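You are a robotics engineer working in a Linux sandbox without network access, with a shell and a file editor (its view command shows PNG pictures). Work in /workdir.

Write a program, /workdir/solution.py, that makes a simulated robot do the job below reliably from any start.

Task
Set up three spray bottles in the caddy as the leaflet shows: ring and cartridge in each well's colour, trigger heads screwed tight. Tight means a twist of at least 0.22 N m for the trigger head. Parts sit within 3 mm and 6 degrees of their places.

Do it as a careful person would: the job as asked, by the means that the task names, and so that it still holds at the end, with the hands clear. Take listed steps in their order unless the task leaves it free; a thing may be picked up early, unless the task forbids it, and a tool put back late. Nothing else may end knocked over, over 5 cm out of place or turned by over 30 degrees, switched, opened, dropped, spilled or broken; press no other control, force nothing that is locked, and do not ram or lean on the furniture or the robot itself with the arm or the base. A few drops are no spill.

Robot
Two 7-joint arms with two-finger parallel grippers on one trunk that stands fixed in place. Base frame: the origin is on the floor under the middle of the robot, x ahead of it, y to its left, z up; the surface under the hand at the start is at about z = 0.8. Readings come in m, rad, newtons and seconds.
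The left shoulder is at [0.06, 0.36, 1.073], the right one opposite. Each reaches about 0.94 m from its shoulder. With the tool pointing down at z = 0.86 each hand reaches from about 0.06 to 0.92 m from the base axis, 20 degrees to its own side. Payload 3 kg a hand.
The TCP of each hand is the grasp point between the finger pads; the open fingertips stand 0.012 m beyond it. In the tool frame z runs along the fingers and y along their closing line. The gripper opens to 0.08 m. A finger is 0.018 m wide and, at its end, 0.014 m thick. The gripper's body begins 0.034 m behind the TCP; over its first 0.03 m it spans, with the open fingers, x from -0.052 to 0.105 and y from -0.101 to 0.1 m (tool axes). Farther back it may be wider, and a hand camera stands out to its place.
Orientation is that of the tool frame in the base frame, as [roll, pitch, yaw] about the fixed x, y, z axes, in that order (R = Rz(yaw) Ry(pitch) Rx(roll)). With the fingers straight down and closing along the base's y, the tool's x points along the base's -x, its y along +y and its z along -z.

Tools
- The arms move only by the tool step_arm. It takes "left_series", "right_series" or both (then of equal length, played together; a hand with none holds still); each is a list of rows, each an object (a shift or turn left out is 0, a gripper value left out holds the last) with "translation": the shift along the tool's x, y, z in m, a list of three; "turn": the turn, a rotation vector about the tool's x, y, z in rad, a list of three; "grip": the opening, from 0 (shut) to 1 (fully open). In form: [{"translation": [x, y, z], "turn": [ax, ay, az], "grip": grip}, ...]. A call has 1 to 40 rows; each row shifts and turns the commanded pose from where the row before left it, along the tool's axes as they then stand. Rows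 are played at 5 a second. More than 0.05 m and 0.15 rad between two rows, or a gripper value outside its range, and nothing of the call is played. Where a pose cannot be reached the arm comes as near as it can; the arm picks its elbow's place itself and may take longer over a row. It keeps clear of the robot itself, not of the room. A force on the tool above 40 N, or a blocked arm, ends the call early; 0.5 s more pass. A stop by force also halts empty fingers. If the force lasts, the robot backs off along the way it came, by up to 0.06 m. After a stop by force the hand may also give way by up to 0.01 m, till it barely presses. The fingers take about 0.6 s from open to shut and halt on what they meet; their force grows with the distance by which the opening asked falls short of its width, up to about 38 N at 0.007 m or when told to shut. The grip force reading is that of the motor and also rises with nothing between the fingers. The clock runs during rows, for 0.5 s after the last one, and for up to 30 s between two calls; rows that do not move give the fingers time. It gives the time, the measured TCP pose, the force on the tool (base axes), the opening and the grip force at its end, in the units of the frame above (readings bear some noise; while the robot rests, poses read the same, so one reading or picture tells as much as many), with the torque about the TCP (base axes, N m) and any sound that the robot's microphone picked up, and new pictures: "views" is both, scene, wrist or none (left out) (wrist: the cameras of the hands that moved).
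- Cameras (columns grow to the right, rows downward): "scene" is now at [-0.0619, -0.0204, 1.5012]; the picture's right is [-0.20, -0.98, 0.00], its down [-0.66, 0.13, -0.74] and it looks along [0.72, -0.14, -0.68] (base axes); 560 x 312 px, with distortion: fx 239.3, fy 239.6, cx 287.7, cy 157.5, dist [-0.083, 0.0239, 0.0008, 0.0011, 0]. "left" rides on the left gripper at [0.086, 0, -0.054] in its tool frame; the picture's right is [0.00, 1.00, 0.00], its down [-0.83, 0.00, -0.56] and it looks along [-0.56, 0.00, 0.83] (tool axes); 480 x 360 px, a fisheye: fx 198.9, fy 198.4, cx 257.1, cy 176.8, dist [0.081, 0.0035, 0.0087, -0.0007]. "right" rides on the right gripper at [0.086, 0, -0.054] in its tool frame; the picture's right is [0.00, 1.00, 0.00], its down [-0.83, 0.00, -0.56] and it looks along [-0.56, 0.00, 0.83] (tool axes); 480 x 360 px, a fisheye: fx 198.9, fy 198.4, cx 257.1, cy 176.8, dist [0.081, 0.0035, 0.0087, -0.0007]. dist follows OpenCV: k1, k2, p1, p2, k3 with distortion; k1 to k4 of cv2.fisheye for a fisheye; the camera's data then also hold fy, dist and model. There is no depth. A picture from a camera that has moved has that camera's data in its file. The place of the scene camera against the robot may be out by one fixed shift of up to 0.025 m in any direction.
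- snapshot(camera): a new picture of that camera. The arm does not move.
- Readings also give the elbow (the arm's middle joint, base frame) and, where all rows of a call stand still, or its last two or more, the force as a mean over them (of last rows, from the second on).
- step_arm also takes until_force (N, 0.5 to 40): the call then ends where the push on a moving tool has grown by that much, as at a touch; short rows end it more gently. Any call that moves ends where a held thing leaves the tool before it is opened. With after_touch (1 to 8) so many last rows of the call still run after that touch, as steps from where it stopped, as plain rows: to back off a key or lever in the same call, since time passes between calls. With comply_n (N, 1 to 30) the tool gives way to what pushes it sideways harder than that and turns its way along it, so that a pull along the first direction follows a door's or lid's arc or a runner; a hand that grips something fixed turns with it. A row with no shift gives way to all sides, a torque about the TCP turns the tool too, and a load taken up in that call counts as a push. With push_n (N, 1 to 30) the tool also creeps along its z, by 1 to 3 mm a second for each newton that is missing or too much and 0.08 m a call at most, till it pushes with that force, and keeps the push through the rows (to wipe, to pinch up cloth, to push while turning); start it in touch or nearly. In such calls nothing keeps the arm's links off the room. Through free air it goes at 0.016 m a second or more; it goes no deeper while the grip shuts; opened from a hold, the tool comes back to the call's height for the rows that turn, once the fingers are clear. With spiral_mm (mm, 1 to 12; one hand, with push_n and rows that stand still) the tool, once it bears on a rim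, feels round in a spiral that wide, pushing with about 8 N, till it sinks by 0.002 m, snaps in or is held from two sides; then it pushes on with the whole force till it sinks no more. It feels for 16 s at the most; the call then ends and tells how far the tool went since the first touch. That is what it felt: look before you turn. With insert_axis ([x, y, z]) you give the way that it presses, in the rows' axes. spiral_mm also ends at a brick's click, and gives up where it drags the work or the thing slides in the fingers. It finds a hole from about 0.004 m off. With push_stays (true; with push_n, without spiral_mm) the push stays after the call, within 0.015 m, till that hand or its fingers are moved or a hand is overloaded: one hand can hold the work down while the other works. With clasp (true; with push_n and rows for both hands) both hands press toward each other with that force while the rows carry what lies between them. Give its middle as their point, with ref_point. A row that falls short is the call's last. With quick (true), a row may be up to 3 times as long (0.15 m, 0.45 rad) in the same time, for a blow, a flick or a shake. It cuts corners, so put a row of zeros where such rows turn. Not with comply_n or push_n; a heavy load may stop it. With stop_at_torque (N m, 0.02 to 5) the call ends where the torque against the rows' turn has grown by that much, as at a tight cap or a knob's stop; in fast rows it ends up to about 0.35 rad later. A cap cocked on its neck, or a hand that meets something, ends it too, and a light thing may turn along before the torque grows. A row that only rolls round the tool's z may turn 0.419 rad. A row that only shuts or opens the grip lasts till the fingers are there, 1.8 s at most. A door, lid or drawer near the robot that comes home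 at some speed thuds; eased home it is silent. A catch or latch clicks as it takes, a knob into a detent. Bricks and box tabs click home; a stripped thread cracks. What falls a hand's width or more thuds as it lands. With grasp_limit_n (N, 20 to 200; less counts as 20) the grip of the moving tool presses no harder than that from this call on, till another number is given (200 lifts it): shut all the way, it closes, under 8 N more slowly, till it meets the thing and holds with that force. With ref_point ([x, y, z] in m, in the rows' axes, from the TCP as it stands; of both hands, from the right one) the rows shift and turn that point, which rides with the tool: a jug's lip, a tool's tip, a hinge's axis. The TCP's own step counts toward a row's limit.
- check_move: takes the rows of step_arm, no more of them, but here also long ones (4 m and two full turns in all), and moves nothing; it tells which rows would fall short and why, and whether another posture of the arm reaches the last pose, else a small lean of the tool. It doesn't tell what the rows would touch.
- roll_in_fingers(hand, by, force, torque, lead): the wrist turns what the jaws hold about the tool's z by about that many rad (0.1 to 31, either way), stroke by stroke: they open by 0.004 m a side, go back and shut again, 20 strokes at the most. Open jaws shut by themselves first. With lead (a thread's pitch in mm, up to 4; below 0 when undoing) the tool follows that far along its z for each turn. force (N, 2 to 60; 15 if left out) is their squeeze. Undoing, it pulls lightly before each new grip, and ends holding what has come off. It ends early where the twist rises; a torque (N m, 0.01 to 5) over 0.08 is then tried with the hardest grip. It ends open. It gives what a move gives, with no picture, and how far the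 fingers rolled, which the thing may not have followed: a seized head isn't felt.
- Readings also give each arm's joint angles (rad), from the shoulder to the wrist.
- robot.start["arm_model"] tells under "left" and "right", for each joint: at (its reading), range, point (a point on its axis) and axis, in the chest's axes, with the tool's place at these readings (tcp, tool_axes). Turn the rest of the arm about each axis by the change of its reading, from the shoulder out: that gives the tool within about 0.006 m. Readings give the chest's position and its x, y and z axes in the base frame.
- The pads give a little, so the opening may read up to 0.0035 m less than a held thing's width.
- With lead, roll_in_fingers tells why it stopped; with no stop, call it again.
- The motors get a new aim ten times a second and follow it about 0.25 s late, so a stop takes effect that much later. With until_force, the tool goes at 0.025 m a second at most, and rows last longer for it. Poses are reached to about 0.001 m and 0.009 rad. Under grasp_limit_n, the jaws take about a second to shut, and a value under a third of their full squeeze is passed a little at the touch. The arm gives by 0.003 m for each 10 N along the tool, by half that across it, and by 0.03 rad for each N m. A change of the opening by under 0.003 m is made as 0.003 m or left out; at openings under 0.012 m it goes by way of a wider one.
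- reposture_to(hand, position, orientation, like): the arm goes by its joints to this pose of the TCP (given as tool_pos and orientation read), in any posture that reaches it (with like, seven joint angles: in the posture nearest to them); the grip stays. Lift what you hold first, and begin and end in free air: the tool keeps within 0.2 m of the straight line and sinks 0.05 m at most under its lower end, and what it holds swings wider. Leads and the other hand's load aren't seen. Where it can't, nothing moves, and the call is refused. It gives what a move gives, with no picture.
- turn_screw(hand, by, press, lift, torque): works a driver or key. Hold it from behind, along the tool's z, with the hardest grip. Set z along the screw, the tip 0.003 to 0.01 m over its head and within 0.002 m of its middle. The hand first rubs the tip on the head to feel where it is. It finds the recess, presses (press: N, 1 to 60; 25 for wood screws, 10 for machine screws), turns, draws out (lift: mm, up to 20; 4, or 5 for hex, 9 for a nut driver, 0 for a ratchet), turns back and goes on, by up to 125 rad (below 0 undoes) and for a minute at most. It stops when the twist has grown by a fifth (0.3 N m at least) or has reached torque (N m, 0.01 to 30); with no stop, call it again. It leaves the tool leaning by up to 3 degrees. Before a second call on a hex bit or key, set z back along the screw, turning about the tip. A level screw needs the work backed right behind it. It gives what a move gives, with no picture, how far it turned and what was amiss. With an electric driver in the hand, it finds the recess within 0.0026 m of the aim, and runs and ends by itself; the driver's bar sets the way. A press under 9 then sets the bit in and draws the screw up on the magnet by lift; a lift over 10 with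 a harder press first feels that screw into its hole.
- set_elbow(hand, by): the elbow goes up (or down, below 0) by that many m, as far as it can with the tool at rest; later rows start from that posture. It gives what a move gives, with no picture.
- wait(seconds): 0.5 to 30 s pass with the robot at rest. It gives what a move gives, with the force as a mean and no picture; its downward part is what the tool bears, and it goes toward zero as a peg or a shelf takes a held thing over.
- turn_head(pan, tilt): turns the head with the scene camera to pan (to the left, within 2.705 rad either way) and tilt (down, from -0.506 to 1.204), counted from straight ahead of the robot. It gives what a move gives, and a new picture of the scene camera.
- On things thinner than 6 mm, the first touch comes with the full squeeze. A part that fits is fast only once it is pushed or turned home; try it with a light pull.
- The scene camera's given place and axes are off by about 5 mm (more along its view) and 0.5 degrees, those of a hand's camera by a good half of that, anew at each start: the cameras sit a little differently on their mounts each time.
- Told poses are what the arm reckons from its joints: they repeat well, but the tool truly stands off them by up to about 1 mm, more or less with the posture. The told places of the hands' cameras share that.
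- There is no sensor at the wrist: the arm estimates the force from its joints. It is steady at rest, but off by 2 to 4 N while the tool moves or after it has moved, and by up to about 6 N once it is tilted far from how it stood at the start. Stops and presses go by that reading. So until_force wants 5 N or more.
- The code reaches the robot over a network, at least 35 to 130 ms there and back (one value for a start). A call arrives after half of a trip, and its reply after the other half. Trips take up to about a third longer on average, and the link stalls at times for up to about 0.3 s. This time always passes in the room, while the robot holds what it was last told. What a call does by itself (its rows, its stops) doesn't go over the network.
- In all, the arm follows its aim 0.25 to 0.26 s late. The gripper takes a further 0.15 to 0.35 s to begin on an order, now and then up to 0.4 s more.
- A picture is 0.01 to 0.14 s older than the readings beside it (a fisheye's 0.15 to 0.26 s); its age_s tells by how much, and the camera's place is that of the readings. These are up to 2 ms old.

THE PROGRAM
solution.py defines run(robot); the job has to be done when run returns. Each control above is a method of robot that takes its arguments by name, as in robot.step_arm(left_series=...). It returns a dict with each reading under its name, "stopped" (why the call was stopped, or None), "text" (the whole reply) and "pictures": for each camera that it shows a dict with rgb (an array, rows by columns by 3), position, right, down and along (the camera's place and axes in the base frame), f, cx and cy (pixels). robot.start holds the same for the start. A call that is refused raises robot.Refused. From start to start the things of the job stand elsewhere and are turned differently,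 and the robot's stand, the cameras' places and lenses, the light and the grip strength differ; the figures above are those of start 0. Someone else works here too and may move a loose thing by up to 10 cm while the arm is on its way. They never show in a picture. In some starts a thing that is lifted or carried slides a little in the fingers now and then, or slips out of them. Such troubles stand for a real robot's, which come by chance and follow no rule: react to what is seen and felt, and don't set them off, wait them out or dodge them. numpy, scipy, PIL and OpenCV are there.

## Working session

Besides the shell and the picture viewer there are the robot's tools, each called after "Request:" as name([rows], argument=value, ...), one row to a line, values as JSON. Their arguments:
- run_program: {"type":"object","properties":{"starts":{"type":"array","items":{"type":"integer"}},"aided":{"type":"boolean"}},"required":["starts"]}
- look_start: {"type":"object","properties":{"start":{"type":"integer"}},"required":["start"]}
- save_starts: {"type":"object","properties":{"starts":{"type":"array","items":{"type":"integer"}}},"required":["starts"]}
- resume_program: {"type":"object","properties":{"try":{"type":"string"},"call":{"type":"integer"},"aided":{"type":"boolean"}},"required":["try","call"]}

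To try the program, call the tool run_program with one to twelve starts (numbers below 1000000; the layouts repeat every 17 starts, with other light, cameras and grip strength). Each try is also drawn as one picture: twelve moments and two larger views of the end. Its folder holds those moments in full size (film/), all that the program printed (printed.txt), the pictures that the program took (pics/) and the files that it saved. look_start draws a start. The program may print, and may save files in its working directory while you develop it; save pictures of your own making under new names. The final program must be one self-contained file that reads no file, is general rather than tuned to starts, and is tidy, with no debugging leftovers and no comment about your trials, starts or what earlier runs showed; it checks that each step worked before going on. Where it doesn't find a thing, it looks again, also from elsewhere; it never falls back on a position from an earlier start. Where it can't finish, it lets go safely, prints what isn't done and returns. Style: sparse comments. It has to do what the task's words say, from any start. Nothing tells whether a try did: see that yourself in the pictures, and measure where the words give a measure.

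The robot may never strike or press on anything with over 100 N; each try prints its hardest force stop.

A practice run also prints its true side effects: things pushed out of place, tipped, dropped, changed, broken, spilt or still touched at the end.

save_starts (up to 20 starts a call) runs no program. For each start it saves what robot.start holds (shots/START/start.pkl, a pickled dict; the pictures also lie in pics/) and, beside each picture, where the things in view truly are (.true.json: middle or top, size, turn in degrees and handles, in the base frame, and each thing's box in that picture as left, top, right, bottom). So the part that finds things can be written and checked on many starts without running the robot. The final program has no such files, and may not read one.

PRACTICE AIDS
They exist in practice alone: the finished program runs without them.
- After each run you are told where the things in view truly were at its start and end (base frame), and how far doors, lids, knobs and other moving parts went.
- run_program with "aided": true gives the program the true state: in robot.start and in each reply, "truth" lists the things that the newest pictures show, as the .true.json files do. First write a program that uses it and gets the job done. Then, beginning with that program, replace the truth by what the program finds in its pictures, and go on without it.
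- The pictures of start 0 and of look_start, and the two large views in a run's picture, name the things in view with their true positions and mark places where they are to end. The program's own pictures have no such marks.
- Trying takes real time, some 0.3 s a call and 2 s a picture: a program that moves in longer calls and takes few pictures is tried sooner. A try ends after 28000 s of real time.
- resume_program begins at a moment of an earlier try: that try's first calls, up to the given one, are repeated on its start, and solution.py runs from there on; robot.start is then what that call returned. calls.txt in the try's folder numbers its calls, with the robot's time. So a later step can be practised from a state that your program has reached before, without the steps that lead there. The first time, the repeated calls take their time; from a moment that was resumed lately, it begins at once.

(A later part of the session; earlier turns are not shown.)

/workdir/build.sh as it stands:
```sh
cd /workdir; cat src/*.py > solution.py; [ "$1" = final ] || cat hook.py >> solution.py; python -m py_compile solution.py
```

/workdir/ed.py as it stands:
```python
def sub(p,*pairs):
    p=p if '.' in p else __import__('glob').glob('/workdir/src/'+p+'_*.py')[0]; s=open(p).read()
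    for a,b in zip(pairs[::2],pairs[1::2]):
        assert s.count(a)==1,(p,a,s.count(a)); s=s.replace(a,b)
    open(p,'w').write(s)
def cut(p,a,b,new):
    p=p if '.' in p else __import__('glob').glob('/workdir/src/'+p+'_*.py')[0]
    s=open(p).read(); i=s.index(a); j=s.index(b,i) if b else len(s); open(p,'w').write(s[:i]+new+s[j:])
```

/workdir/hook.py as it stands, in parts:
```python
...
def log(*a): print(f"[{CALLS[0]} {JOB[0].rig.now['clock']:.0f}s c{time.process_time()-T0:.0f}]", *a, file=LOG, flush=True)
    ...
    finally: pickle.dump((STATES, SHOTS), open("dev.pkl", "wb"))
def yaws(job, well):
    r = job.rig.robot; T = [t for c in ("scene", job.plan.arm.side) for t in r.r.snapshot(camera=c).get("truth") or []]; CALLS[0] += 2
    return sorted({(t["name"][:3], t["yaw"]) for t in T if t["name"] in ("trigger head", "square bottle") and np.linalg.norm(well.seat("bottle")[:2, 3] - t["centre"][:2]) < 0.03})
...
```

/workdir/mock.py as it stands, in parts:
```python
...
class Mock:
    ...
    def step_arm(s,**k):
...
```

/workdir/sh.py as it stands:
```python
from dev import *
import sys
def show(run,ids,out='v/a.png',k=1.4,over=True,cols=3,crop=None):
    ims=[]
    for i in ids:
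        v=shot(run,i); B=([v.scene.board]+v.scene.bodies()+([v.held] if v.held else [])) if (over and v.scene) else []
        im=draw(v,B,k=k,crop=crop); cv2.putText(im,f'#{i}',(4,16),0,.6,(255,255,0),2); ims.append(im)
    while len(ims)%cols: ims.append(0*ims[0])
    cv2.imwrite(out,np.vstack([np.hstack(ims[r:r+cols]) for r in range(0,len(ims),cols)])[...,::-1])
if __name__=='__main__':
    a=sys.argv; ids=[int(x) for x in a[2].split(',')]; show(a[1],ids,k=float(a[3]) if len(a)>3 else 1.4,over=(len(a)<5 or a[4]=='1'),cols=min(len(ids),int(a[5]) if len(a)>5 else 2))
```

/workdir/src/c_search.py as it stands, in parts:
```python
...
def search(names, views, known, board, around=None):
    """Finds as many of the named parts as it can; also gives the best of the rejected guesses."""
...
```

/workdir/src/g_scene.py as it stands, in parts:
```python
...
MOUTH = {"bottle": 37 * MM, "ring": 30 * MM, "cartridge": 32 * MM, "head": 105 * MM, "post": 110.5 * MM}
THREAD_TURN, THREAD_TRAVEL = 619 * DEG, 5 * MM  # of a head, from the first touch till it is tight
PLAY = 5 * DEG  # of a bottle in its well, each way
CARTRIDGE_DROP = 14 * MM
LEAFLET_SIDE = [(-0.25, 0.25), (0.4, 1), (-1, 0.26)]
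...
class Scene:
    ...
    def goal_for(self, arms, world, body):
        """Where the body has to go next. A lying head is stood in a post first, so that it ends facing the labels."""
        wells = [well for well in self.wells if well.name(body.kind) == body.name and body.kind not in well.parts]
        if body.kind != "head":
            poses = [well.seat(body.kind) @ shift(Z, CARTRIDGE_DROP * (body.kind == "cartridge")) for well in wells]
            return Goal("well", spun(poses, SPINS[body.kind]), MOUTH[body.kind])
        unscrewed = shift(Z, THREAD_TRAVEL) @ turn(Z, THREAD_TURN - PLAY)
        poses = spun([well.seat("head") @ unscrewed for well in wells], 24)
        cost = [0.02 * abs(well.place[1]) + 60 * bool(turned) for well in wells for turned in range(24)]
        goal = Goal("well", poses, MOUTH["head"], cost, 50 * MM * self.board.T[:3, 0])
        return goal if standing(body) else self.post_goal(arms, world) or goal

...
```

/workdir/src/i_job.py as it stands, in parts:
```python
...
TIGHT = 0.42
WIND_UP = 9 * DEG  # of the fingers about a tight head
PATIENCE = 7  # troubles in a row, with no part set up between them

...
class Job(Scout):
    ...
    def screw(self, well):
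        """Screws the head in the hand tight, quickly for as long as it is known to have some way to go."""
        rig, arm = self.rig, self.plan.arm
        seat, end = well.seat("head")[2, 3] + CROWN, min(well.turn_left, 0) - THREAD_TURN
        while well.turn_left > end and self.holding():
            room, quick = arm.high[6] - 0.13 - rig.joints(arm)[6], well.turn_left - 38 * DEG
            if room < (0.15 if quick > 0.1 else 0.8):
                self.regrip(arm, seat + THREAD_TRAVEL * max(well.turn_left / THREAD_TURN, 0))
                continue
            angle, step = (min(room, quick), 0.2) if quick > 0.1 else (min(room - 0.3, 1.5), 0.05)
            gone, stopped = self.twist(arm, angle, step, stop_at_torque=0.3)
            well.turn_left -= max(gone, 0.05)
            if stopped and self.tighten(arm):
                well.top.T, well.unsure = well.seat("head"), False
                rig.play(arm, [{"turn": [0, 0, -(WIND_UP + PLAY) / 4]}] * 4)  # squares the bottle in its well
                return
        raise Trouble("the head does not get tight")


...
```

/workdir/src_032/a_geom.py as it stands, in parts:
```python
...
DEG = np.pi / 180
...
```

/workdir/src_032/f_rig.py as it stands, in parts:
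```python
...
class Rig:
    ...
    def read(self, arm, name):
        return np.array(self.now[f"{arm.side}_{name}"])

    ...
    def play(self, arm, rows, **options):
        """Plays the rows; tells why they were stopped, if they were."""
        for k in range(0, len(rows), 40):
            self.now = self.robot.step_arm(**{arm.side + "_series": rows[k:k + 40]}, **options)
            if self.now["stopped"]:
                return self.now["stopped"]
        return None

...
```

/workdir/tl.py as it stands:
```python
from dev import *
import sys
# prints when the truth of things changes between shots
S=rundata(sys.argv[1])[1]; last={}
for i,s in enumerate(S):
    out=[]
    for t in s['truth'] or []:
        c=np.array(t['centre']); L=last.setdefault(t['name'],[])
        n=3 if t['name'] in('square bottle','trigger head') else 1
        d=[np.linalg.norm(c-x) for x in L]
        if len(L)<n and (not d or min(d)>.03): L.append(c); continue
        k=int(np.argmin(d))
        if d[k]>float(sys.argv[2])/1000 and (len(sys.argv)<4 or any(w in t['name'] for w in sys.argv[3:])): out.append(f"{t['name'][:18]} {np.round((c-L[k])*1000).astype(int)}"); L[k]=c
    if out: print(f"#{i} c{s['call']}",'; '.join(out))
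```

Request:
run_program(starts=[103,104,111,116,119,123], aided=true)

```text
start 103: the program ran to its end; ended at 1077 s after 484 calls; force stops 0; side effects: none; picture: runs/037_start103/film.png
truly, at the start (base frame, m): square bottle middle [0.661, 0.183, 0.865], turned 97.0 degrees; red code ring middle [0.778, -0.568, 0.818], turned -105.0 degrees; red refill cartridge middle [0.814, -0.384, 0.836], turned -102.0 degrees; square bottle middle [0.561, 0.135, 0.87], turned -84.0 degrees; blue code ring middle [0.505, -0.597, 0.817], turned 84.0 degrees; blue refill cartridge middle [0.565, -0.595, 0.836], turned 144.0 degrees; square bottle middle [0.535, -0.111, 0.87], turned 155.0 degrees; green code ring middle [0.751, -0.437, 0.818], turned -136.0 degrees; green refill cartridge middle [0.539, -0.44, 0.836], turned 57.0 degrees; trigger head middle [0.708, 0.032, 0.836], turned 84.0 degrees; trigger head middle [0.762, -0.263, 0.836], turned -127.0 degrees; trigger head middle [0.518, -0.339, 0.836], turned 39.0 degrees; bottle caddy middle [0.635, -0.23, 0.833], turned -90.0 degrees; bottle caddy board middle [0.67, -0.23, 0.863], turned -90.0 degrees; bottle caddy leaflet middle [0.698, 0.424, 0.933], turned -90.0 degrees
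truly, at the end (base frame, m): square bottle middle [0.636, -0.13, 0.874], turned -95.0 degrees; red code ring middle [0.636, -0.13, 0.908], turned -40.0 degrees; red refill cartridge middle [0.636, -0.13, 0.911], turned -1.0 degrees; square bottle middle [0.635, -0.23, 0.874], turned -95.0 degrees; blue code ring middle [0.635, -0.23, 0.908], turned 92.0 degrees; square bottle middle [0.635, -0.33, 0.874], turned 175.0 degrees; green code ring middle [0.634, -0.33, 0.908], turned -78.0 degrees; green refill cartridge middle [0.634, -0.33, 0.911], turned 21.0 degrees; trigger head middle [0.622, -0.332, 0.904], turned -81.0 degrees; trigger head middle [0.622, -0.231, 0.904], turned -85.0 degrees; trigger head middle [0.623, -0.131, 0.904], turned -86.0 degrees
truly, parts that move: blue nozzle turns from 0 (shut) to 90 (open) degrees: 0 at the start, 0 to 0 on the way, 0 at the end; blue trigger turns from 0 (shut) to 30 (open) degrees: -0 at the start, -0 to -0 on the way, -0 at the end; left double base unit door turns from 0 (shut) to 108 (open) degrees: 0 at the start, 0 to 0 on the way, 0 at the end; top drawer slides from 0 (shut) to 475 (open) mm: 0 at the start, 0 to 0 on the way, 0 at the end; second drawer slides from 0 (shut) to 475 (open) mm: 0 at the start, 0 to 0 on the way, 0 at the end; right double base unit door turns from 0 (shut) to 108 (open) degrees: 0 at the start, 0 to 0 on the way, 0 at the end; kitchen cleaner trigger turns from 0 (shut) to 20 (open) degrees: -0 at the start, -0 to -0 on the way, -0 at the end
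Trying again: the left hand was stopped or lost its part on the way up.
Trying again: the head is not where it was put.
All three bottles are set up.

start 104: the program ran to its end; ended at 1660 s after 749 calls; force stops 0; side effects: none; picture: runs/037_start104/film.png
truly, at the start (base frame, m): square bottle middle [0.669, 0.19, 0.87], turned -27.0 degrees; red code ring middle [0.52, -0.18, 0.818], turned 78.0 degrees; red refill cartridge middle [0.705, -0.249, 0.836], turned -66.0 degrees; square bottle middle [0.811, 0.033, 0.87], turned 125.0 degrees; blue code ring middle [0.522, -0.264, 0.818], turned 105.0 degrees; blue refill cartridge middle [0.686, -0.54, 0.836], turned -169.0 degrees; square bottle middle [0.665, 0.047, 0.87], turned 83.0 degrees; green code ring middle [0.829, -0.459, 0.818], turned -126.0 degrees; green refill cartridge middle [0.513, -0.482, 0.836], turned -81.0 degrees; trigger head middle [0.786, -0.345, 0.836], turned -149.0 degrees; trigger head middle [0.823, -0.215, 0.836], turned -118.0 degrees; trigger head middle [0.602, -0.574, 0.836], turned 42.0 degrees; bottle caddy leaflet middle [0.631, 0.463, 0.933], turned -81.0 degrees; bottle caddy middle [0.635, -0.18, 0.833], turned -90.0 degrees; bottle caddy board middle [0.67, -0.18, 0.863], turned -90.0 degrees
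truly, at the end (base frame, m): square bottle middle [0.636, -0.079, 0.874], turned 175.0 degrees; red code ring middle [0.636, -0.079, 0.908], turned 131.0 degrees; red refill cartridge middle [0.636, -0.079, 0.911], turned -169.0 degrees; square bottle middle [0.636, -0.179, 0.874], turned -5.0 degrees; blue code ring middle [0.635, -0.179, 0.908], turned 159.0 degrees; square bottle middle [0.635, -0.279, 0.874], turned 86.0 degrees; green code ring middle [0.635, -0.279, 0.908], turned -39.0 degrees; trigger head middle [0.622, -0.281, 0.904], turned -83.0 degrees; trigger head middle [0.623, -0.08, 0.904], turned -88.0 degrees; trigger head middle [0.623, -0.181, 0.904], turned -82.0 degrees
truly, parts that move: blue nozzle turns from 0 (shut) to 90 (open) degrees: 0 at the start, 0 to 0 on the way, 0 at the end; blue trigger turns from 0 (shut) to 30 (open) degrees: -0 at the start, -0 to -0 on the way, -0 at the end; kitchen cleaner trigger turns from 0 (shut) to 20 (open) degrees: -0 at the start, -0 to -0 on the way, -0 at the end; top drawer slides from 0 (shut) to 475 (open) mm: 0 at the start, 0 to 0 on the way, 0 at the end; left double base unit door turns from 0 (shut) to 108 (open) degrees: 0 at the start, 0 to 0 on the way, 0 at the end; right double base unit door turns from 0 (shut) to 108 (open) degrees: 0 at the start, 0 to 0 on the way, 0 at the end; soap dispenser pump slides from 0 (shut) to 13 (open) mm: -0 at the start, -0 to -0 on the way, -0 at the end
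Trying again: the right arm did not get there (stopped (right hand): the held thing left the tool; the commanded pose is now the measured one).
Trying again: the right hand was stopped or lost its part on the way up.
Trying again: the head slipped out of the fingers.
Trying again: the head is not where it was put.
Trying again: the right arm did not get there (stopped (right hand): the held thing left the tool; the commanded pose is now the measured one).
Trying again: the head is no longer where it was.
Trying again: a head is missing.
Trying again: the head is no longer where it was.
All three bottles are set up.

start 111: the program ran to its end; ended at 1038 s after 485 calls; force stops 0; side effects: none; picture: runs/037_start111/film.png
truly, at the start (base frame, m): square bottle middle [0.721, 0.001, 0.87], turned -139.0 degrees; red code ring middle [0.45, -0.199, 0.815], turned 32.0 degrees; red refill cartridge middle [0.525, -0.379, 0.836], turned -95.0 degrees; square bottle middle [0.771, 0.164, 0.87], turned 64.0 degrees; blue code ring middle [0.478, -0.02, 0.818], turned 51.0 degrees; blue refill cartridge middle [0.75, -0.166, 0.836], turned -54.0 degrees; square bottle middle [0.515, 0.283, 0.87], turned 116.0 degrees; green code ring middle [0.738, -0.393, 0.818], turned -104.0 degrees; green refill cartridge middle [0.514, -0.452, 0.836], turned 63.0 degrees; trigger head middle [0.472, -0.092, 0.837], turned -161.0 degrees; trigger head middle [0.743, -0.27, 0.847], turned 5.0 degrees; trigger head middle [0.671, -0.491, 0.82], turned -82.0 degrees; bottle caddy middle [0.585, -0.08, 0.833], turned -90.0 degrees; bottle caddy board middle [0.62, -0.08, 0.863], turned -90.0 degrees; bottle caddy leaflet middle [0.606, 0.555, 0.933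], turned -99.0 degrees; blue trigger middle [0.978, 0.173, 1.032], turned to -0.0 degrees (shut 0.0, open 30.0)
truly, at the end (base frame, m): square bottle middle [0.584, -0.179, 0.874], turned -95.0 degrees; red code ring middle [0.585, 0.022, 0.908], turned 20.0 degrees; red refill cartridge middle [0.585, 0.022, 0.911], turned -150.0 degrees; square bottle middle [0.585, 0.021, 0.874], turned 85.0 degrees; blue code ring middle [0.585, -0.079, 0.908], turned -89.0 degrees; square bottle middle [0.584, -0.079, 0.874], turned -4.0 degrees; green code ring middle [0.584, -0.179, 0.908], turned -123.0 degrees; green refill cartridge middle [0.584, -0.179, 0.911], turned 17.0 degrees; trigger head middle [0.571, -0.081, 0.904], turned -82.0 degrees; trigger head middle [0.571, -0.181, 0.904], turned -80.0 degrees; trigger head middle [0.572, 0.021, 0.904], turned -88.0 degrees
truly, parts that move: blue trigger turns from 0 (shut) to 30 (open) degrees: -0 at the start, -0 to -0 on the way, -0 at the end; kitchen cleaner trigger turns from 0 (shut) to 20 (open) degrees: -0 at the start, -0 to -0 on the way, -0 at the end; top drawer slides from 0 (shut) to 475 (open) mm: 0 at the start, 0 to 0 on the way, 0 at the end; left double base unit door turns from 0 (shut) to 108 (open) degrees: 0 at the start, 0 to 0 on the way, 0 at the end; right double base unit door turns from 0 (shut) to 108 (open) degrees: 0 at the start, 0 to 0 on the way, 0 at the end; blue nozzle turns from 0 (shut) to 90 (open) degrees: 0 at the start, 0 to 0 on the way, 0 at the end
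Trying again: the head is not where it was put.
Trying again: the head is not where it was put.
All three bottles are set up.

start 116: the program ran to its end; ended at 1235 s after 556 calls; force stops 0; side effects: none; picture: runs/037_start116/film.png
truly, at the start (base frame, m): square bottle middle [0.416, -0.118, 0.87], turned 83.0 degrees; red code ring middle [0.526, -0.458, 0.818], turned 45.0 degrees; red refill cartridge middle [0.419, -0.332, 0.836], turned 67.0 degrees; square bottle middle [0.452, 0.271, 0.825], turned -179.0 degrees; blue code ring middle [0.626, -0.541, 0.818], turned 53.0 degrees; blue refill cartridge middle [0.69, -0.468, 0.836], turned -82.0 degrees; square bottle middle [0.478, 0.089, 0.87], turned -39.0 degrees; green code ring middle [0.436, -0.225, 0.818], turned 171.0 degrees; green refill cartridge middle [0.641, -0.234, 0.836], turned 0.0 degrees; trigger head middle [0.724, -0.276, 0.824], turned -13.0 degrees; trigger head middle [0.611, 0.08, 0.836], turned 161.0 degrees; trigger head middle [0.609, -0.113, 0.836], turned 84.0 degrees; bottle caddy middle [0.535, -0.18, 0.833], turned -90.0 degrees; bottle caddy board middle [0.57, -0.18, 0.863], turned -90.0 degrees; kitchen cleaner trigger middle [0.967, -0.336, 1.025], turned to -0.0 degrees (shut 0.0, open 20.0); sponge middle [0.841, -0.261, 0.816]
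truly, at the end (base frame, m): square bottle middle [0.527, -0.282, 0.874], turned 84.0 degrees; red code ring middle [0.531, -0.081, 0.908], turned 115.0 degrees; red refill cartridge middle [0.531, -0.081, 0.911], turned 96.0 degrees; square bottle middle [0.531, -0.082, 0.874], turned -6.0 degrees; blue code ring middle [0.529, -0.182, 0.908], turned 115.0 degrees; square bottle middle [0.529, -0.182, 0.874], turned -96.0 degrees; green code ring middle [0.527, -0.281, 0.908], turned -122.0 degrees; trigger head middle [0.514, -0.283, 0.904], turned -83.0 degrees; trigger head middle [0.516, -0.183, 0.904], turned -84.0 degrees; trigger head middle [0.518, -0.083, 0.904], turned -84.0 degrees
truly, parts that move: kitchen cleaner trigger turns from 0 (shut) to 20 (open) degrees: -0 at the start, -0 to -0 on the way, -0 at the end; blue nozzle turns from 0 (shut) to 90 (open) degrees: 0 at the start, 0 to 0 on the way, 0 at the end; blue trigger turns from 0 (shut) to 30 (open) degrees: -0 at the start, -0 to -0 on the way, -0 at the end; left double base unit door turns from 0 (shut) to 108 (open) degrees: 0 at the start, 0 to 0 on the way, 0 at the end; top drawer slides from 0 (shut) to 475 (open) mm: 0 at the start, 0 to 0 on the way, 0 at the end; second drawer slides from 0 (shut) to 475 (open) mm: 0 at the start, 0 to 0 on the way, 0 at the end; third drawer slides from 0 (shut) to 475 (open) mm: 0 at the start, 0 to 0 on the way, 0 at the end; right double base unit door turns from 0 (shut) to 108 (open) degrees: 0 at the start, 0 to 0 on the way, 0 at the end
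Trying again: the fingers missed the red ring.
Trying again: the right hand was stopped or lost its part on the way up.
Trying again: the head is no longer where it was.
All three bottles are set up.

start 119: the program ran to its end; ended at 1136 s after 534 calls; force stops 0; side effects: none; picture: runs/037_start119/film.png
truly, at the start (base frame, m): square bottle middle [0.708, 0.218, 0.87], turned 151.0 degrees; red code ring middle [0.638, -0.525, 0.816], turned -102.0 degrees; red refill cartridge middle [0.762, -0.319, 0.836], turned 104.0 degrees; square bottle middle [0.782, 0.032, 0.87], turned -8.0 degrees; blue code ring middle [0.846, -0.381, 0.818], turned -4.0 degrees; blue refill cartridge middle [0.782, -0.368, 0.836], turned 179.0 degrees; square bottle middle [0.828, 0.172, 0.87], turned -155.0 degrees; green code ring middle [0.748, -0.507, 0.818], turned 48.0 degrees; green refill cartridge middle [0.564, -0.09, 0.836], turned 172.0 degrees; trigger head middle [0.872, 0.093, 0.836], turned -99.0 degrees; trigger head middle [0.583, -0.27, 0.836], turned 68.0 degrees; trigger head middle [0.819, -0.186, 0.836], turned 145.0 degrees; bottle caddy middle [0.685, -0.13, 0.833], turned -90.0 degrees; bottle caddy board middle [0.72, -0.13, 0.863], turned -90.0 degrees; bottle caddy leaflet middle [0.709, 0.513, 0.933], turned -77.0 degrees
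truly, at the end (base frame, m): square bottle middle [0.685, -0.13, 0.874], turned -5.0 degrees; red code ring middle [0.686, -0.029, 0.908], turned 70.0 degrees; red refill cartridge middle [0.686, -0.03, 0.911], turned 18.0 degrees; square bottle middle [0.685, -0.23, 0.874], turned -95.0 degrees; blue code ring middle [0.685, -0.13, 0.908], turned 66.0 degrees; square bottle middle [0.686, -0.03, 0.874], turned 175.0 degrees; green code ring middle [0.685, -0.23, 0.908], turned 45.0 degrees; trigger head middle [0.673, -0.031, 0.904], turned -83.0 degrees; trigger head middle [0.672, -0.231, 0.904], turned -87.0 degrees; trigger head middle [0.672, -0.132, 0.904], turned -83.0 degrees
truly, parts that move: blue trigger turns from 0 (shut) to 30 (open) degrees: -0 at the start, -0 to -0 on the way, -0 at the end; right double base unit door turns from 0 (shut) to 108 (open) degrees: 0 at the start, 0 to 0 on the way, 0 at the end; top drawer slides from 0 (shut) to 475 (open) mm: 0 at the start, 0 to 0 on the way, 0 at the end; left double base unit door turns from 0 (shut) to 108 (open) degrees: 0 at the start, 0 to 0 on the way, 0 at the end; kitchen cleaner trigger turns from 0 (shut) to 20 (open) degrees: -0 at the start, -0 to -0 on the way, -0 at the end
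Trying again: the fingers missed the green ring.
All three bottles are set up.

start 123: the program ran to its end; ended at 443 s after 151 calls; force stops 0; side effects: none; picture: runs/037_start123/film.png
truly, at the start (base frame, m): square bottle middle [0.875, 0.009, 0.87], turned -5.0 degrees; red code ring middle [0.565, -0.369, 0.818], turned -40.0 degrees; red refill cartridge middle [0.593, -0.512, 0.836], turned -11.0 degrees; square bottle middle [0.599, 0.005, 0.87], turned 77.0 degrees; blue code ring middle [0.776, -0.346, 0.818], turned -21.0 degrees; blue refill cartridge middle [0.676, -0.551, 0.836], turned 12.0 degrees; square bottle middle [0.715, 0.051, 0.87], turned -99.0 degrees; green code ring middle [0.74, -0.551, 0.818], turned -119.0 degrees; green refill cartridge middle [0.844, -0.443, 0.836], turned -3.0 degrees; trigger head middle [0.716, 0.191, 0.834], turned 80.0 degrees; trigger head middle [0.606, -0.194, 0.836], turned 100.0 degrees; trigger head middle [0.877, -0.175, 0.835], turned -179.0 degrees; bottle caddy middle [0.685, -0.18, 0.833], turned -90.0 degrees; bottle caddy board middle [0.72, -0.18, 0.863], turned -90.0 degrees; bottle caddy leaflet middle [0.731, 0.484, 0.933], turned -88.0 degrees
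truly, at the end (base frame, m): square bottle middle [0.92, 0.003, 0.858], turned -3.0 degrees; red code ring middle [0.568, -0.371, 0.818], turned -40.0 degrees; red refill cartridge middle [0.595, -0.514, 0.836], turned -11.0 degrees; square bottle middle [0.602, 0.003, 0.87], turned 77.0 degrees; blue code ring middle [0.778, -0.348, 0.818], turned -21.0 degrees; blue refill cartridge middle [0.678, -0.553, 0.836], turned 12.0 degrees; square bottle middle [0.718, 0.049, 0.87], turned -99.0 degrees; green code ring middle [0.742, -0.553, 0.818], turned -119.0 degrees; green refill cartridge middle [0.847, -0.445, 0.836], turned -3.0 degrees; trigger head middle [0.716, 0.189, 0.834], turned 79.0 degrees; trigger head middle [0.609, -0.196, 0.836], turned 100.0 degrees; trigger head middle [0.871, -0.153, 0.836], turned -155.0 degrees
truly, parts that move: blue trigger turns from 0 (shut) to 30 (open) degrees: -0 at the start, -0 to -0 on the way, -0 at the end; kitchen cleaner trigger turns from 0 (shut) to 20 (open) degrees: -0 at the start, -0 to -0 on the way, -0 at the end
Trying again: the fingers missed the head.
Trying again: the fingers missed the head.
Trying again: the fingers missed the head.
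Trying again: the fingers missed the head.
Trying again: the right hand was stopped or lost its part on the way up.
While finishing: the right arm did not get there (stopped (right hand): the held thing left the tool; the commanded pose is now the measured one).
Not done: bottle of the red well, bottle of the blue well, bottle of the green well, ring of the red well, ring of the blue well, ring of the green well, cartridge of the red well, cartridge of the blue well, cartridge of the green well, head of the red well, head of the blue well, head of the green well.
```

```bash
cd /workdir && grep -h "YAWS\|SCREWED" runs/037_start1{03,11,19}/log.txt | cut -d' ' -f4- | paste - - - | cut -c1-200; cut -c1-190 runs/037_start123/log.txt
```

```text
  YAWS tight [('squ', -96.0), ('tri', -97.0)]	  SCREWED to -4.0	  YAWS eased [('squ', -96.0), ('squ', -95.0), ('tri', -85.0)] 0.0214
  YAWS tight [('squ', 174.0), ('tri', -93.0)]	  SCREWED to 0.6	  YAWS eased [('squ', 175.0), ('tri', -81.0)] 0.0214
  YAWS tight [('squ', -97.0), ('tri', -97.0)]	  SCREWED to -4.2	  YAWS eased [('squ', -95.0), ('tri', -86.0)] 0.0214
  YAWS tight [('squ', -6.0), ('tri', -96.0)]	  SCREWED to -0.9	  YAWS eased [('squ', -5.0), ('tri', -83.0)] 0.0214
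  YAWS tight [('squ', -96.0), ('tri', -93.0)]	  SCREWED to 1.5	  YAWS eased [('squ', -95.0), ('tri', -81.0)] 0.0211
  YAWS tight [('squ', 83.0), ('tri', -99.0)]	  SCREWED to -6.7	  YAWS eased [('squ', 84.0), ('tri', -88.0)] 0.0211
  YAWS tight [('squ', -7.0), ('tri', -93.0)]	  SCREWED to -2.1	  YAWS eased [('squ', -6.0), ('tri', -83.0)] 0.0215
  YAWS tight [('squ', -97.0), ('tri', -98.0)]	  SCREWED to -6.2	  YAWS eased [('squ', -96.0), ('tri', -87.0)] 0.0215
  YAWS tight [('squ', 173.0), ('tri', -94.0)]	  SCREWED to -2.4	  YAWS eased [('squ', 174.0), ('tri', -84.0)] 0.0215
[46 74s c51] FOUND bR[  56 -167]t0:0.83 rC[-127 -332]t0:0.82 gR[  20 -372]t0:0.81 rR[-155 -189]t0:0.80 gC[ 124 -264]t0:0.80 bC[ -44 -371]t0:0.80 hH[157   5]t100:0.78 hH[ -4 372]t105:0.78 hH[
[46 74s c94] PLAN head [157   5  22] -> mat [ 125 -308   39] right cost 84 rough True w59 o80 z130 tilt 13/14
[51 113s c94]   track head #11 s0.75 d[-0.6  0.2] -0.1 err[-0.7  0.4 -1. ] tilt 100/100 yaw -179.0
[54 124s c94] TROUBLE the fingers missed the head
[55 131s c94]   slide off [  3.4 -11.3  -5.2] [ 0.1 -0.  -0. ] [ 0.3 -0.5  0.3]
[69 152s c103] FOUND bR[  56 -166]t0:0.83 rC[-127 -332]t0:0.82 gR[  20 -371]t0:0.81 rR[-155 -189]t0:0.80 gC[ 124 -263]t0:0.80 bC[ -44 -371]t0:0.80 hH[ -4 372]t105:0.78 hH[-114  -13]t102:0.77
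[69 152s c141] PLAN head [149  23  25] -> mat [ 125 -308   39] right cost 61 rough True w59 o80 z131 tilt 12/12
[73 187s c141]   track head #16 s0.67 d[0.  0.1] -0.2 err[-0.8  0.5  0.4] tilt 102/101 yaw -162.0
[76 199s c141] TROUBLE the fingers missed the head
[77 205s c141]   slide off [  4.6 -10.2  -0.1] [0. 0. 0.] [-0.6  1.1 -0.2]
[91 227s c147] FOUND bR[  56 -165]t0:0.83 rC[-127 -331]t0:0.82 gR[  20 -371]t0:0.81 rR[-155 -188]t0:0.80 gC[ 124 -262]t0:0.80 bC[ -44 -370]t0:0.80 hH[ -4 373]t105:0.78 hH[-114  -12]t102:0.77
[91 227s c183] PLAN head [146  27  24] -> mat [ 144 -308   39] right cost 92 rough True w59 o80 z131 tilt 11/12
[95 262s c183]   track head #21 s0.67 d[ 0.1 -0.1] -0.2 err[-0.6  0.3  0.1] tilt 102/101 yaw -152.0
[98 272s c183] TROUBLE the fingers missed the head
[99 278s c183]   slide off [ 0.2 -4.6 -3.2] [ 0.   0.5 -1. ] [ 0.4  0.2 -0.9]
[113 301s c190] FOUND bR[  56 -165]t0:0.83 rC[-127 -331]t0:0.82 gR[  20 -370]t0:0.81 rR[-155 -188]t0:0.80 gC[ 124 -262]t0:0.80 bC[ -44 -370]t0:0.80 hH[ -4 373]t105:0.78 hH[-114  -12]t102:0.7
[113 301s c226] PLAN head [145  29  24] -> mat [ 145 -308   39] right cost 106 rough True w59 o80 z131 tilt 11/12
[117 336s c226]   track head #26 s0.61 d[-0.1  0.3] -0.2 err[-0.4  0.2  0.2] tilt 102/101 yaw -149.0
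[120 347s c226] TROUBLE the fingers missed the head
[121 353s c226]   slide off [  3.2 -15.1  -3.1] [-0.6 -0.5 -1. ] [-1.3 -0.1 -2.1]
[137 378s c232] FOUND bR[  56 -164]t0:0.83 rC[-127 -330]t0:0.82 gR[  20 -369]t0:0.81 rR[-155 -187]t0:0.80 gC[ 124 -261]t0:0.80 bC[ -44 -369]t0:0.80 hH[ -4 374]t105:0.78 hH[-114  -11]t102:0.7
[137 378s c276] PLAN head [140  34  25] -> mat [  22 -205   39] right cost 54 rough True w4 o21 z65 tilt 12/21
[144 418s c276]   track head #31 s0.75 d[0.6 0. ] -0.3 err[-0.3  0.2  0.4] tilt 102/101 yaw -139.0
[147 426s c280]   stop: step_arm stopped in row 10 (right hand): F; the
[147 432s c280]   slide off [  25.4   -1.3 -113. ] [ 0.  -0.1  0.2] [-1.9 -1.  -1.8]
[147 432s c280] TROUBLE the right hand was stopped or lost its part on the way up
[148 432s c282]   stop: reposture_to stopped (right hand): the held thing left the tool; the commanded pose is now the measured
[148 436s c282] TROUBLE the right arm did not get there (stopped (right hand): the held thing left the tool; the commanded pose is now the measured one)
[151 443s c283] END
```

```bash
cd /workdir && cat > e1.py <<'E'
from ed import *
sub('i','''WIND_UP = 9 * DEG  # of the fingers about a tight head
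''','','''                rig.play(arm, [{"turn": [0, 0, -(WIND_UP + PLAY) / 4]}] * 4)  # squares the bottle in its well
''','')
sub('g','''PLAY = 5 * DEG  # of a bottle in its well, each way
''','','THREAD_TURN - PLAY','THREAD_TURN')
E
python e1.py; python - <<'E'
s=open('hook.py').read(); open('hook.py','w').write(s[:s.index('def yaws(job')])
E
sh build.sh; export OMP_NUM_THREADS=1; python sh.py 037_start123 1,11,13,16,26,31 1.0 0 3; python tl.py 037_start123 3 | cut -c1-100 | head -30
```

```text
#12 c60 trigger head [-7 17  1]; spray head [ 3 11  0]
#17 c82 trigger head [-3  4  0]
#27 c128 square bottle [ 1 -3  0]; green refill cartr [-1 -3  0]; trigger head [ 2 -2  1]; trigger h
```

View /workdir/v/a.png

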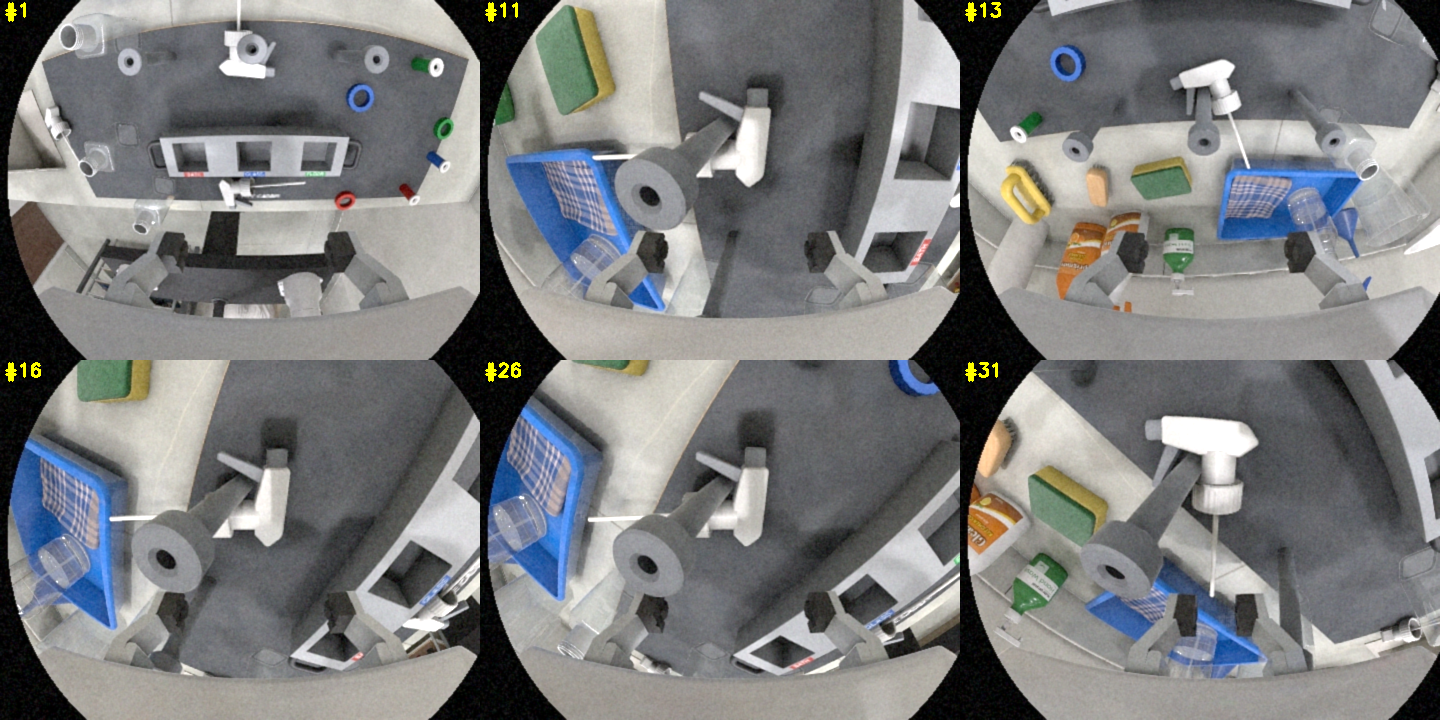

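```bash
cd /workdir && python - <<'E'
import re,glob,collections
R=collections.defaultdict(list)
for f in sorted(glob.glob('runs/0[23]*/log.txt')):
    L=open(f).read().split('\n'); idx=[i for i,l in enumerate(L) if ' PLAN ' in l]+[len(L)]
    for a,b in zip(idx,idx[1:]):
        l=L[a]
        if 'rough True' in l:
            k=(re.search(r'PLAN (.*?) \[',l).group(1).split()[-1],re.search(r' w(\d+)',l).group(1)); tr=[x.split('TROUBLE ')[1] for x in L[a:b] if 'TROUBLE' in x]
            t=tr[0] if tr else 'ok'; t='miss' if 'missed' in t else 'put?' if 'not where' in t else 'moved' if 'no longer' in t else 'up' if 'way up' in t else 'slip' if 'left the tool' in t or 'slipped' in t else t[:20]
            R[k].append(f[5:8]+'/'+f[14:-8]+':c'+re.search(r'cost (\d+)',l).group(1)+':'+t)
for k,v in sorted(R.items()): print(k,*v)
E
grep -n "head" -A12 src/a_geom.py | sed -n 1,60p; grep -n "post" src/a_geom.py; grep "PLAN head\|TROUB" runs/032_start38/log.txt | cut -c1-130 | head -8
```

```text
('bottle', '28') 026/14:c5:the right arm cannot 026/14:c5:the right arm cannot 029/2:c5:ok 029/21:c3:ok 029/31:c9:ok 032/38:c2:ok 037/116:c6:ok
('cartridge', '20') 026/11:c18:the hand met somethi 026/11:c33:the hand met somethi 026/11:c47:the hand met somethi 026/11:c62:the hand met somethi 026/11:c77:the hand met somethi
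('cartridge', '28') 029/28:c35:ok 032/12:c7:ok 032/45:c27:ok
('head', '36') 029/3:c10:put? 032/15:c15:ok
('head', '4') 023/13:c16:ok 023/16:c9:ok 023/5:c9:there is no clear wa 023/8:c9:ok 023/8:c10:ok 023/8:c10:ok 026/0:c21:ok 026/11:c65:the head has swung i 026/13:c14:the head has swung i 026/4:c42:miss 026/4:c49:the hand met somethi 026/7:c20:the head has swung i 029/1:c19:ok 029/17:c48:put? 029/2:c15:ok 029/21:c14:ok 029/28:c13:ok 029/3:c9:ok 029/31:c13:ok 029/9:c9:ok 032/12:c8:ok 032/12:c11:ok 032/22:c8:ok 032/25:c9:ok 032/25:c9:ok 032/27:c11:ok 032/33:c8:ok 032/34:c21:ok 032/38:c22:ok 032/45:c22:ok 037/103:c17:ok 037/104:c15:slip 037/111:c8:ok 037/116:c10:ok 037/116:c12:moved 037/116:c17:ok 037/119:c21:ok 037/123:c54:up
('head', '59') 023/10:c10:ok 026/0:c30:ok 026/4:c33:up 026/7:c9:ok 029/21:c58:miss 029/21:c79:up 032/15:c10:ok 032/23:c14:put? 032/25:c10:ok 032/33:c10:ok 032/34:c31:ok 032/38:c74:up 032/38:c23:ok 037/104:c29:up 037/104:c10:ok 037/104:c28:ok 037/119:c29:ok 037/123:c84:miss 037/123:c61:miss 037/123:c92:miss 037/123:c106:miss
('ring', '44') 022/5:c12:ok 026/11:c27:the hand met somethi 029/3:c10:ok
('ring', '7') 023/5:c9:miss 026/11:c20:ok 029/28:c56:ok 032/22:c8:put? 032/45:c23:ok
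1:"""Sets up three spray bottles in the caddy: bottles, rings, cartridges, then trigger heads."""
2-import copy
3-import itertools
4-import warnings
5-
6-import cv2
7-import numpy as np
8-from scipy.spatial import ConvexHull, cKDTree
9-from scipy.spatial.transform import Rotation
10-
11-warnings.filterwarnings("ignore", "Gimbal lock")
12-
13-MM = 0.001
--
19:PARTS = ("bottle", "ring", "cartridge", "head")
20-CHANNEL = {"red": 0, "green": 1, "blue": 2, "white": 3, "dark": 4}
21-
22-
23-# ---------------------------------------------------------------- poses
24-
25-def pose(p=(0, 0, 0), R=np.eye(3)):
26-    T = np.eye(4)
27-    T[:3, :3], T[:3, 3] = R, p
28-    return T
29-
30-
31-def turn(axis, angle):
--
65:def heading(v):
66-    return np.arctan2(v[..., 1], v[..., 0])
67-
68-
69-def wrap(angle, period=2 * np.pi):
70-    return (angle + period / 2) % period - period / 2
71-
72-
73-def lean(T):
74-    return np.arccos(np.clip(T[..., 2, 2], -1, 1))
75-
76-
77-DOWN = turn(Y, np.pi)
--
233:    "head": Shape([
234-        Piece(lathe((1.9, 0), (1.9, 93.3), sides=12), "white"),
235-        Piece(lathe((17.8, 93.3), (17.8, 111.5)), "white"),
236-        Piece(lathe((11.6, 111.5), (11.6, 133)), "white"),
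237-        Piece(slab(9.1, (-24.5, 139.6), (-23, 143.6), (-15.4, 151.3), (-8.1, 152.3), (37.2, 154.6), (37.4, 137.7),
238-                   (12.6, 130.5), (-14.1, 130.7)), "white"),
239-        Piece(block((37, 50.6), (-6.1, 6.1), (140.2, 152.2)), "grey"),
240-        Piece(slab(4.7, (23.9, 137.8), (35.4, 137.8), (49, 106), (44.2, 104.6)), "grey")], 4),
241-    "caddy": Shape([Piece(block((-36, 36), (-144.9, 144.9), (0, 39.2)), "white", creases=True,
242-                          holes=[square(26, *well) for well in WELLS])], 7),
243-    "board": Shape([Piece(block((-157.5, 157.5), (-387.4, 387.4), (-0.5, 0)), "dark")]
244-                   + [piece for post in POSTS for piece in post_pieces(post)], 14),
245-    "leaflet": Shape([Piece(slab(208, (-96, 2), (51, 2), (55, 267)), "grey", creases=True),
--
251:SHAPES["held head"] = Shape([Piece(lathe((17.8, 93.3), (17.8, 111.5), sides=48), "grey", creases=True)]
252:                            + SHAPES["head"].pieces[2:], 4)
253-SHAPES["tube"].only(SHAPES["tube"].point[:, 2] < 30 * MM)
254-SHAPES["board"].skin = MM * np.vstack([lathe(*((14, z) for z in np.linspace(4, 114, 15)), (7, 114), sides=14) + post
214:def post_pieces(foot):
244:                   + [piece for post in POSTS for piece in post_pieces(post)], 14),
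247:    "post": Shape(post_pieces(np.zeros(3))[1:], 2),
254:SHAPES["board"].skin = MM * np.vstack([lathe(*((14, z) for z in np.linspace(4, 114, 15)), (7, 114), sides=14) + post
255:                                       for post in POSTS])
[44 71s c114] PLAN head [156   5  24] -> mat [ 125 -308   39] right cost 74 rough True w59 o75 z130 tilt 12/12
[56 128s c119] TROUBLE the right hand was stopped or lost its part on the way up
[259 532s c169] PLAN head [  50 -291   24] -> post [ 115 -120    4] right cost 17 rough False w36 o45 z103 tilt 16/85
[279 582s c178] PLAN head [ 101 -116   81] -> well [-36   0  18] right cost 14 rough False w21 o44 z149 tilt 13/13
[323 689s c202] PLAN head [ -4 371  23] -> mat [-20 330  39] left cost 22 rough True w4 o15 z66 tilt 8/16
[344 750s c206] PLAN head [-70 272  24] -> post [ 115 -120    4] right cost 17 rough False w36 o45 z103 tilt 16/85
[366 804s c214] PLAN head [ 102 -116   81] -> well [ -35 -101   18] right cost 16 rough False w21 o44 z149 tilt 13/13
[414 920s c233] PLAN head [-114  -14   25] -> mat [ 171 -246   39] right cost 23 rough True w59 o70 z124 tilt 11/13
```

```bash
cd /workdir && sed -n 47,56p runs/037_start123/calls.txt | tr '\n' ';'; sed -n 214,219p src/a_geom.py; grep -n "^POSTS\|^MAT\|^COUNTER\|^LYING" src/*.py; cat ex/base.py; cat > solution.py <<'E'
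def run(robot):
    s=robot.start
    print(s['right_tool_pos'],s['right_orientation'],s['right_gripper_width'],s['right_wrist_force'])
    def show():
        r=robot.snapshot(camera='right')
        for t in r.get('truth',[]):
            if 'trigger head' in str(t) and t['centre'][0]>.85: print(t)
    show()
    for g in (0.85,0.75,0):
        s=robot.step_arm(right_series=[{'grip':g}])
        print(s['right_tool_pos'],s['right_orientation'],s['right_gripper_width'],s['right_wrist_force'],s['stopped']); show()
E
```

```text
47 107.3 s reposture_to;48 111.1 s reposture_to;49 112.1 s reposture_to;50 113.2 s wait;51 113.4 s snapshot;52 120.0 s step_arm;53 121.8 s step_arm;54 124.5 s step_arm;55 130.8 s step_arm;56 132.2 s reposture_to;def post_pieces(foot):
    return [Piece(lathe((7.9, 0), (7.9, 101), sides=16) + foot, "grey"),
            Piece(lathe((13.9, 101), (13.9, 113), sides=16) + foot, "grey", creases=True,
                  holes=[lathe((3.8, 113), sides=12) + foot])]


src/a_geom.py:16:COUNTER = 0.800
src/a_geom.py:17:MAT = COUNTER + 12 * MM
src/a_geom.py:226:POSTS = [np.array([115, y, 0]) for y in (-120, 0, 120)]
src/c_search.py:6:LYING = {"bottle": 90, "cartridge": 86, "head": 101}

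def setup(robot, name, call):
    spy = Spy(robot); spy.start = pickle.load(open(f"/workdir/runs/{name}/start.pkl", "rb")); job = JOB[0] = Job(spy); job.rig.now = robot.start
    d = [d for d in pickle.load(open(f"/workdir/runs/{name}/dev.pkl", "rb"))[0] if d["call"] <= call][-1]
    job.scene = undump(d)
    for arm, m, k in zip(job.arms, d["mounts"], d["seats"]): arm.mount[:] = m; job.rig.seats[arm] = k
    return spy, job, job.rig
def near_truth(spy, p, cam="right", r=0.04):
    tr = spy.snapshot(camera=cam).get("truth") or []
    return [(t["name"].split()[-1][:4], round(t["centre"][2] * 1000, 1), t["yaw"]) for t in tr if np.linalg.norm(np.subtract(t["centre"], p)[:2]) < r and "caddy" not in t["name"]]
```

Request:
resume_program(try="037_start123", call=52, aided=true)

```text
start 123: the program ran to its end; ended at 125 s after 7 calls; force stops 0; side effects: caddy board is still touched; caddy head2 is still touched; picture: runs/038_start123/film.png
truly, at the start (base frame, m): square bottle middle [0.875, 0.009, 0.87], turned -5.0 degrees; red code ring middle [0.565, -0.369, 0.818], turned -40.0 degrees; red refill cartridge middle [0.593, -0.512, 0.836], turned -11.0 degrees; square bottle middle [0.599, 0.005, 0.87], turned 77.0 degrees; blue code ring middle [0.776, -0.346, 0.818], turned -21.0 degrees; blue refill cartridge middle [0.676, -0.551, 0.836], turned 12.0 degrees; square bottle middle [0.715, 0.051, 0.87], turned -99.0 degrees; green code ring middle [0.74, -0.551, 0.818], turned -119.0 degrees; green refill cartridge middle [0.844, -0.443, 0.836], turned -3.0 degrees; trigger head middle [0.716, 0.191, 0.834], turned 80.0 degrees; trigger head middle [0.606, -0.194, 0.836], turned 100.0 degrees; trigger head middle [0.877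, -0.175, 0.835], turned -179.0 degrees; bottle caddy middle [0.685, -0.18, 0.833], turned -90.0 degrees; bottle caddy board middle [0.72, -0.18, 0.863], turned -90.0 degrees; bottle caddy leaflet middle [0.731, 0.484, 0.933], turned -88.0 degrees
truly, at the end (base frame, m): square bottle middle [0.875, 0.009, 0.87], turned -5.0 degrees; red code ring middle [0.565, -0.369, 0.818], turned -40.0 degrees; red refill cartridge middle [0.593, -0.512, 0.836], turned -11.0 degrees; square bottle middle [0.599, 0.005, 0.87], turned 77.0 degrees; blue code ring middle [0.776, -0.346, 0.818], turned -21.0 degrees; blue refill cartridge middle [0.676, -0.551, 0.836], turned 12.0 degrees; square bottle middle [0.715, 0.051, 0.87], turned -99.0 degrees; green code ring middle [0.74, -0.551, 0.818], turned -119.0 degrees; green refill cartridge middle [0.844, -0.443, 0.836], turned -3.0 degrees; trigger head middle [0.716, 0.191, 0.834], turned 80.0 degrees; trigger head middle [0.606, -0.194, 0.836], turned 100.0 degrees; trigger head middle [0.856, -0.143, 0.83], turned -63.0 degrees; bottle caddy board middle [0.72, -0.18, 0.863], turned -90.0 degrees; bottle caddy middle [0.685, -0.18, 0.833], turned -90.0 degrees; sponge middle [0.99, -0.26, 0.816]; checked cloth middle [1.068, -0.088, 0.807], its own corners [[1.133, -0.152, 0.81], [1.136, -0.148, 0.81], [1.119, -0.15, 0.813], [1.118, -0.145, 0.813]], 26% lying open
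truly, parts that move: blue trigger turns from 0 (shut) to 30 (open) degrees: -0 at the start, -0 to -0 on the way, -0 at the end
[0.8243, -0.1404, 0.8366] [-2.959, -0.129, -1.653] 0.08 [0.5, -0.1, -0.3]
{'name': 'trigger head', 'centre': [0.877, -0.175, 0.835], 'size': [0.036, 0.076, 0.156], 'yaw': -179.0, 'tilt': 100, 'foot_top_z': [0.804, 0.867]}
[0.8256, -0.1402, 0.8378] [-2.955, -0.127, -1.649] 0.0688 [5.1, 0.1, -2.0] None
{'name': 'trigger head', 'centre': [0.877, -0.173, 0.835], 'size': [0.036, 0.076, 0.156], 'yaw': -159.0, 'tilt': 99, 'foot_top_z': [0.803, 0.866]}
[0.8248, -0.1406, 0.8378] [-2.951, -0.127, -1.646] 0.0601 [0.8, 0.5, 0.9] None
{'name': 'trigger head', 'centre': [0.875, -0.164, 0.831], 'size': [0.036, 0.076, 0.156], 'yaw': -115.0, 'tilt': 95, 'foot_top_z': [0.802, 0.86]}
[0.8218, -0.1313, 0.8411] [-2.96, -0.101, -1.644] 0.0074 [-4.4, 12.6, 4.4] None
{'name': 'trigger head', 'centre': [0.856, -0.143, 0.83], 'size': [0.036, 0.076, 0.156], 'yaw': -63.0, 'tilt': 93, 'foot_top_z': [0.804, 0.856]}
```

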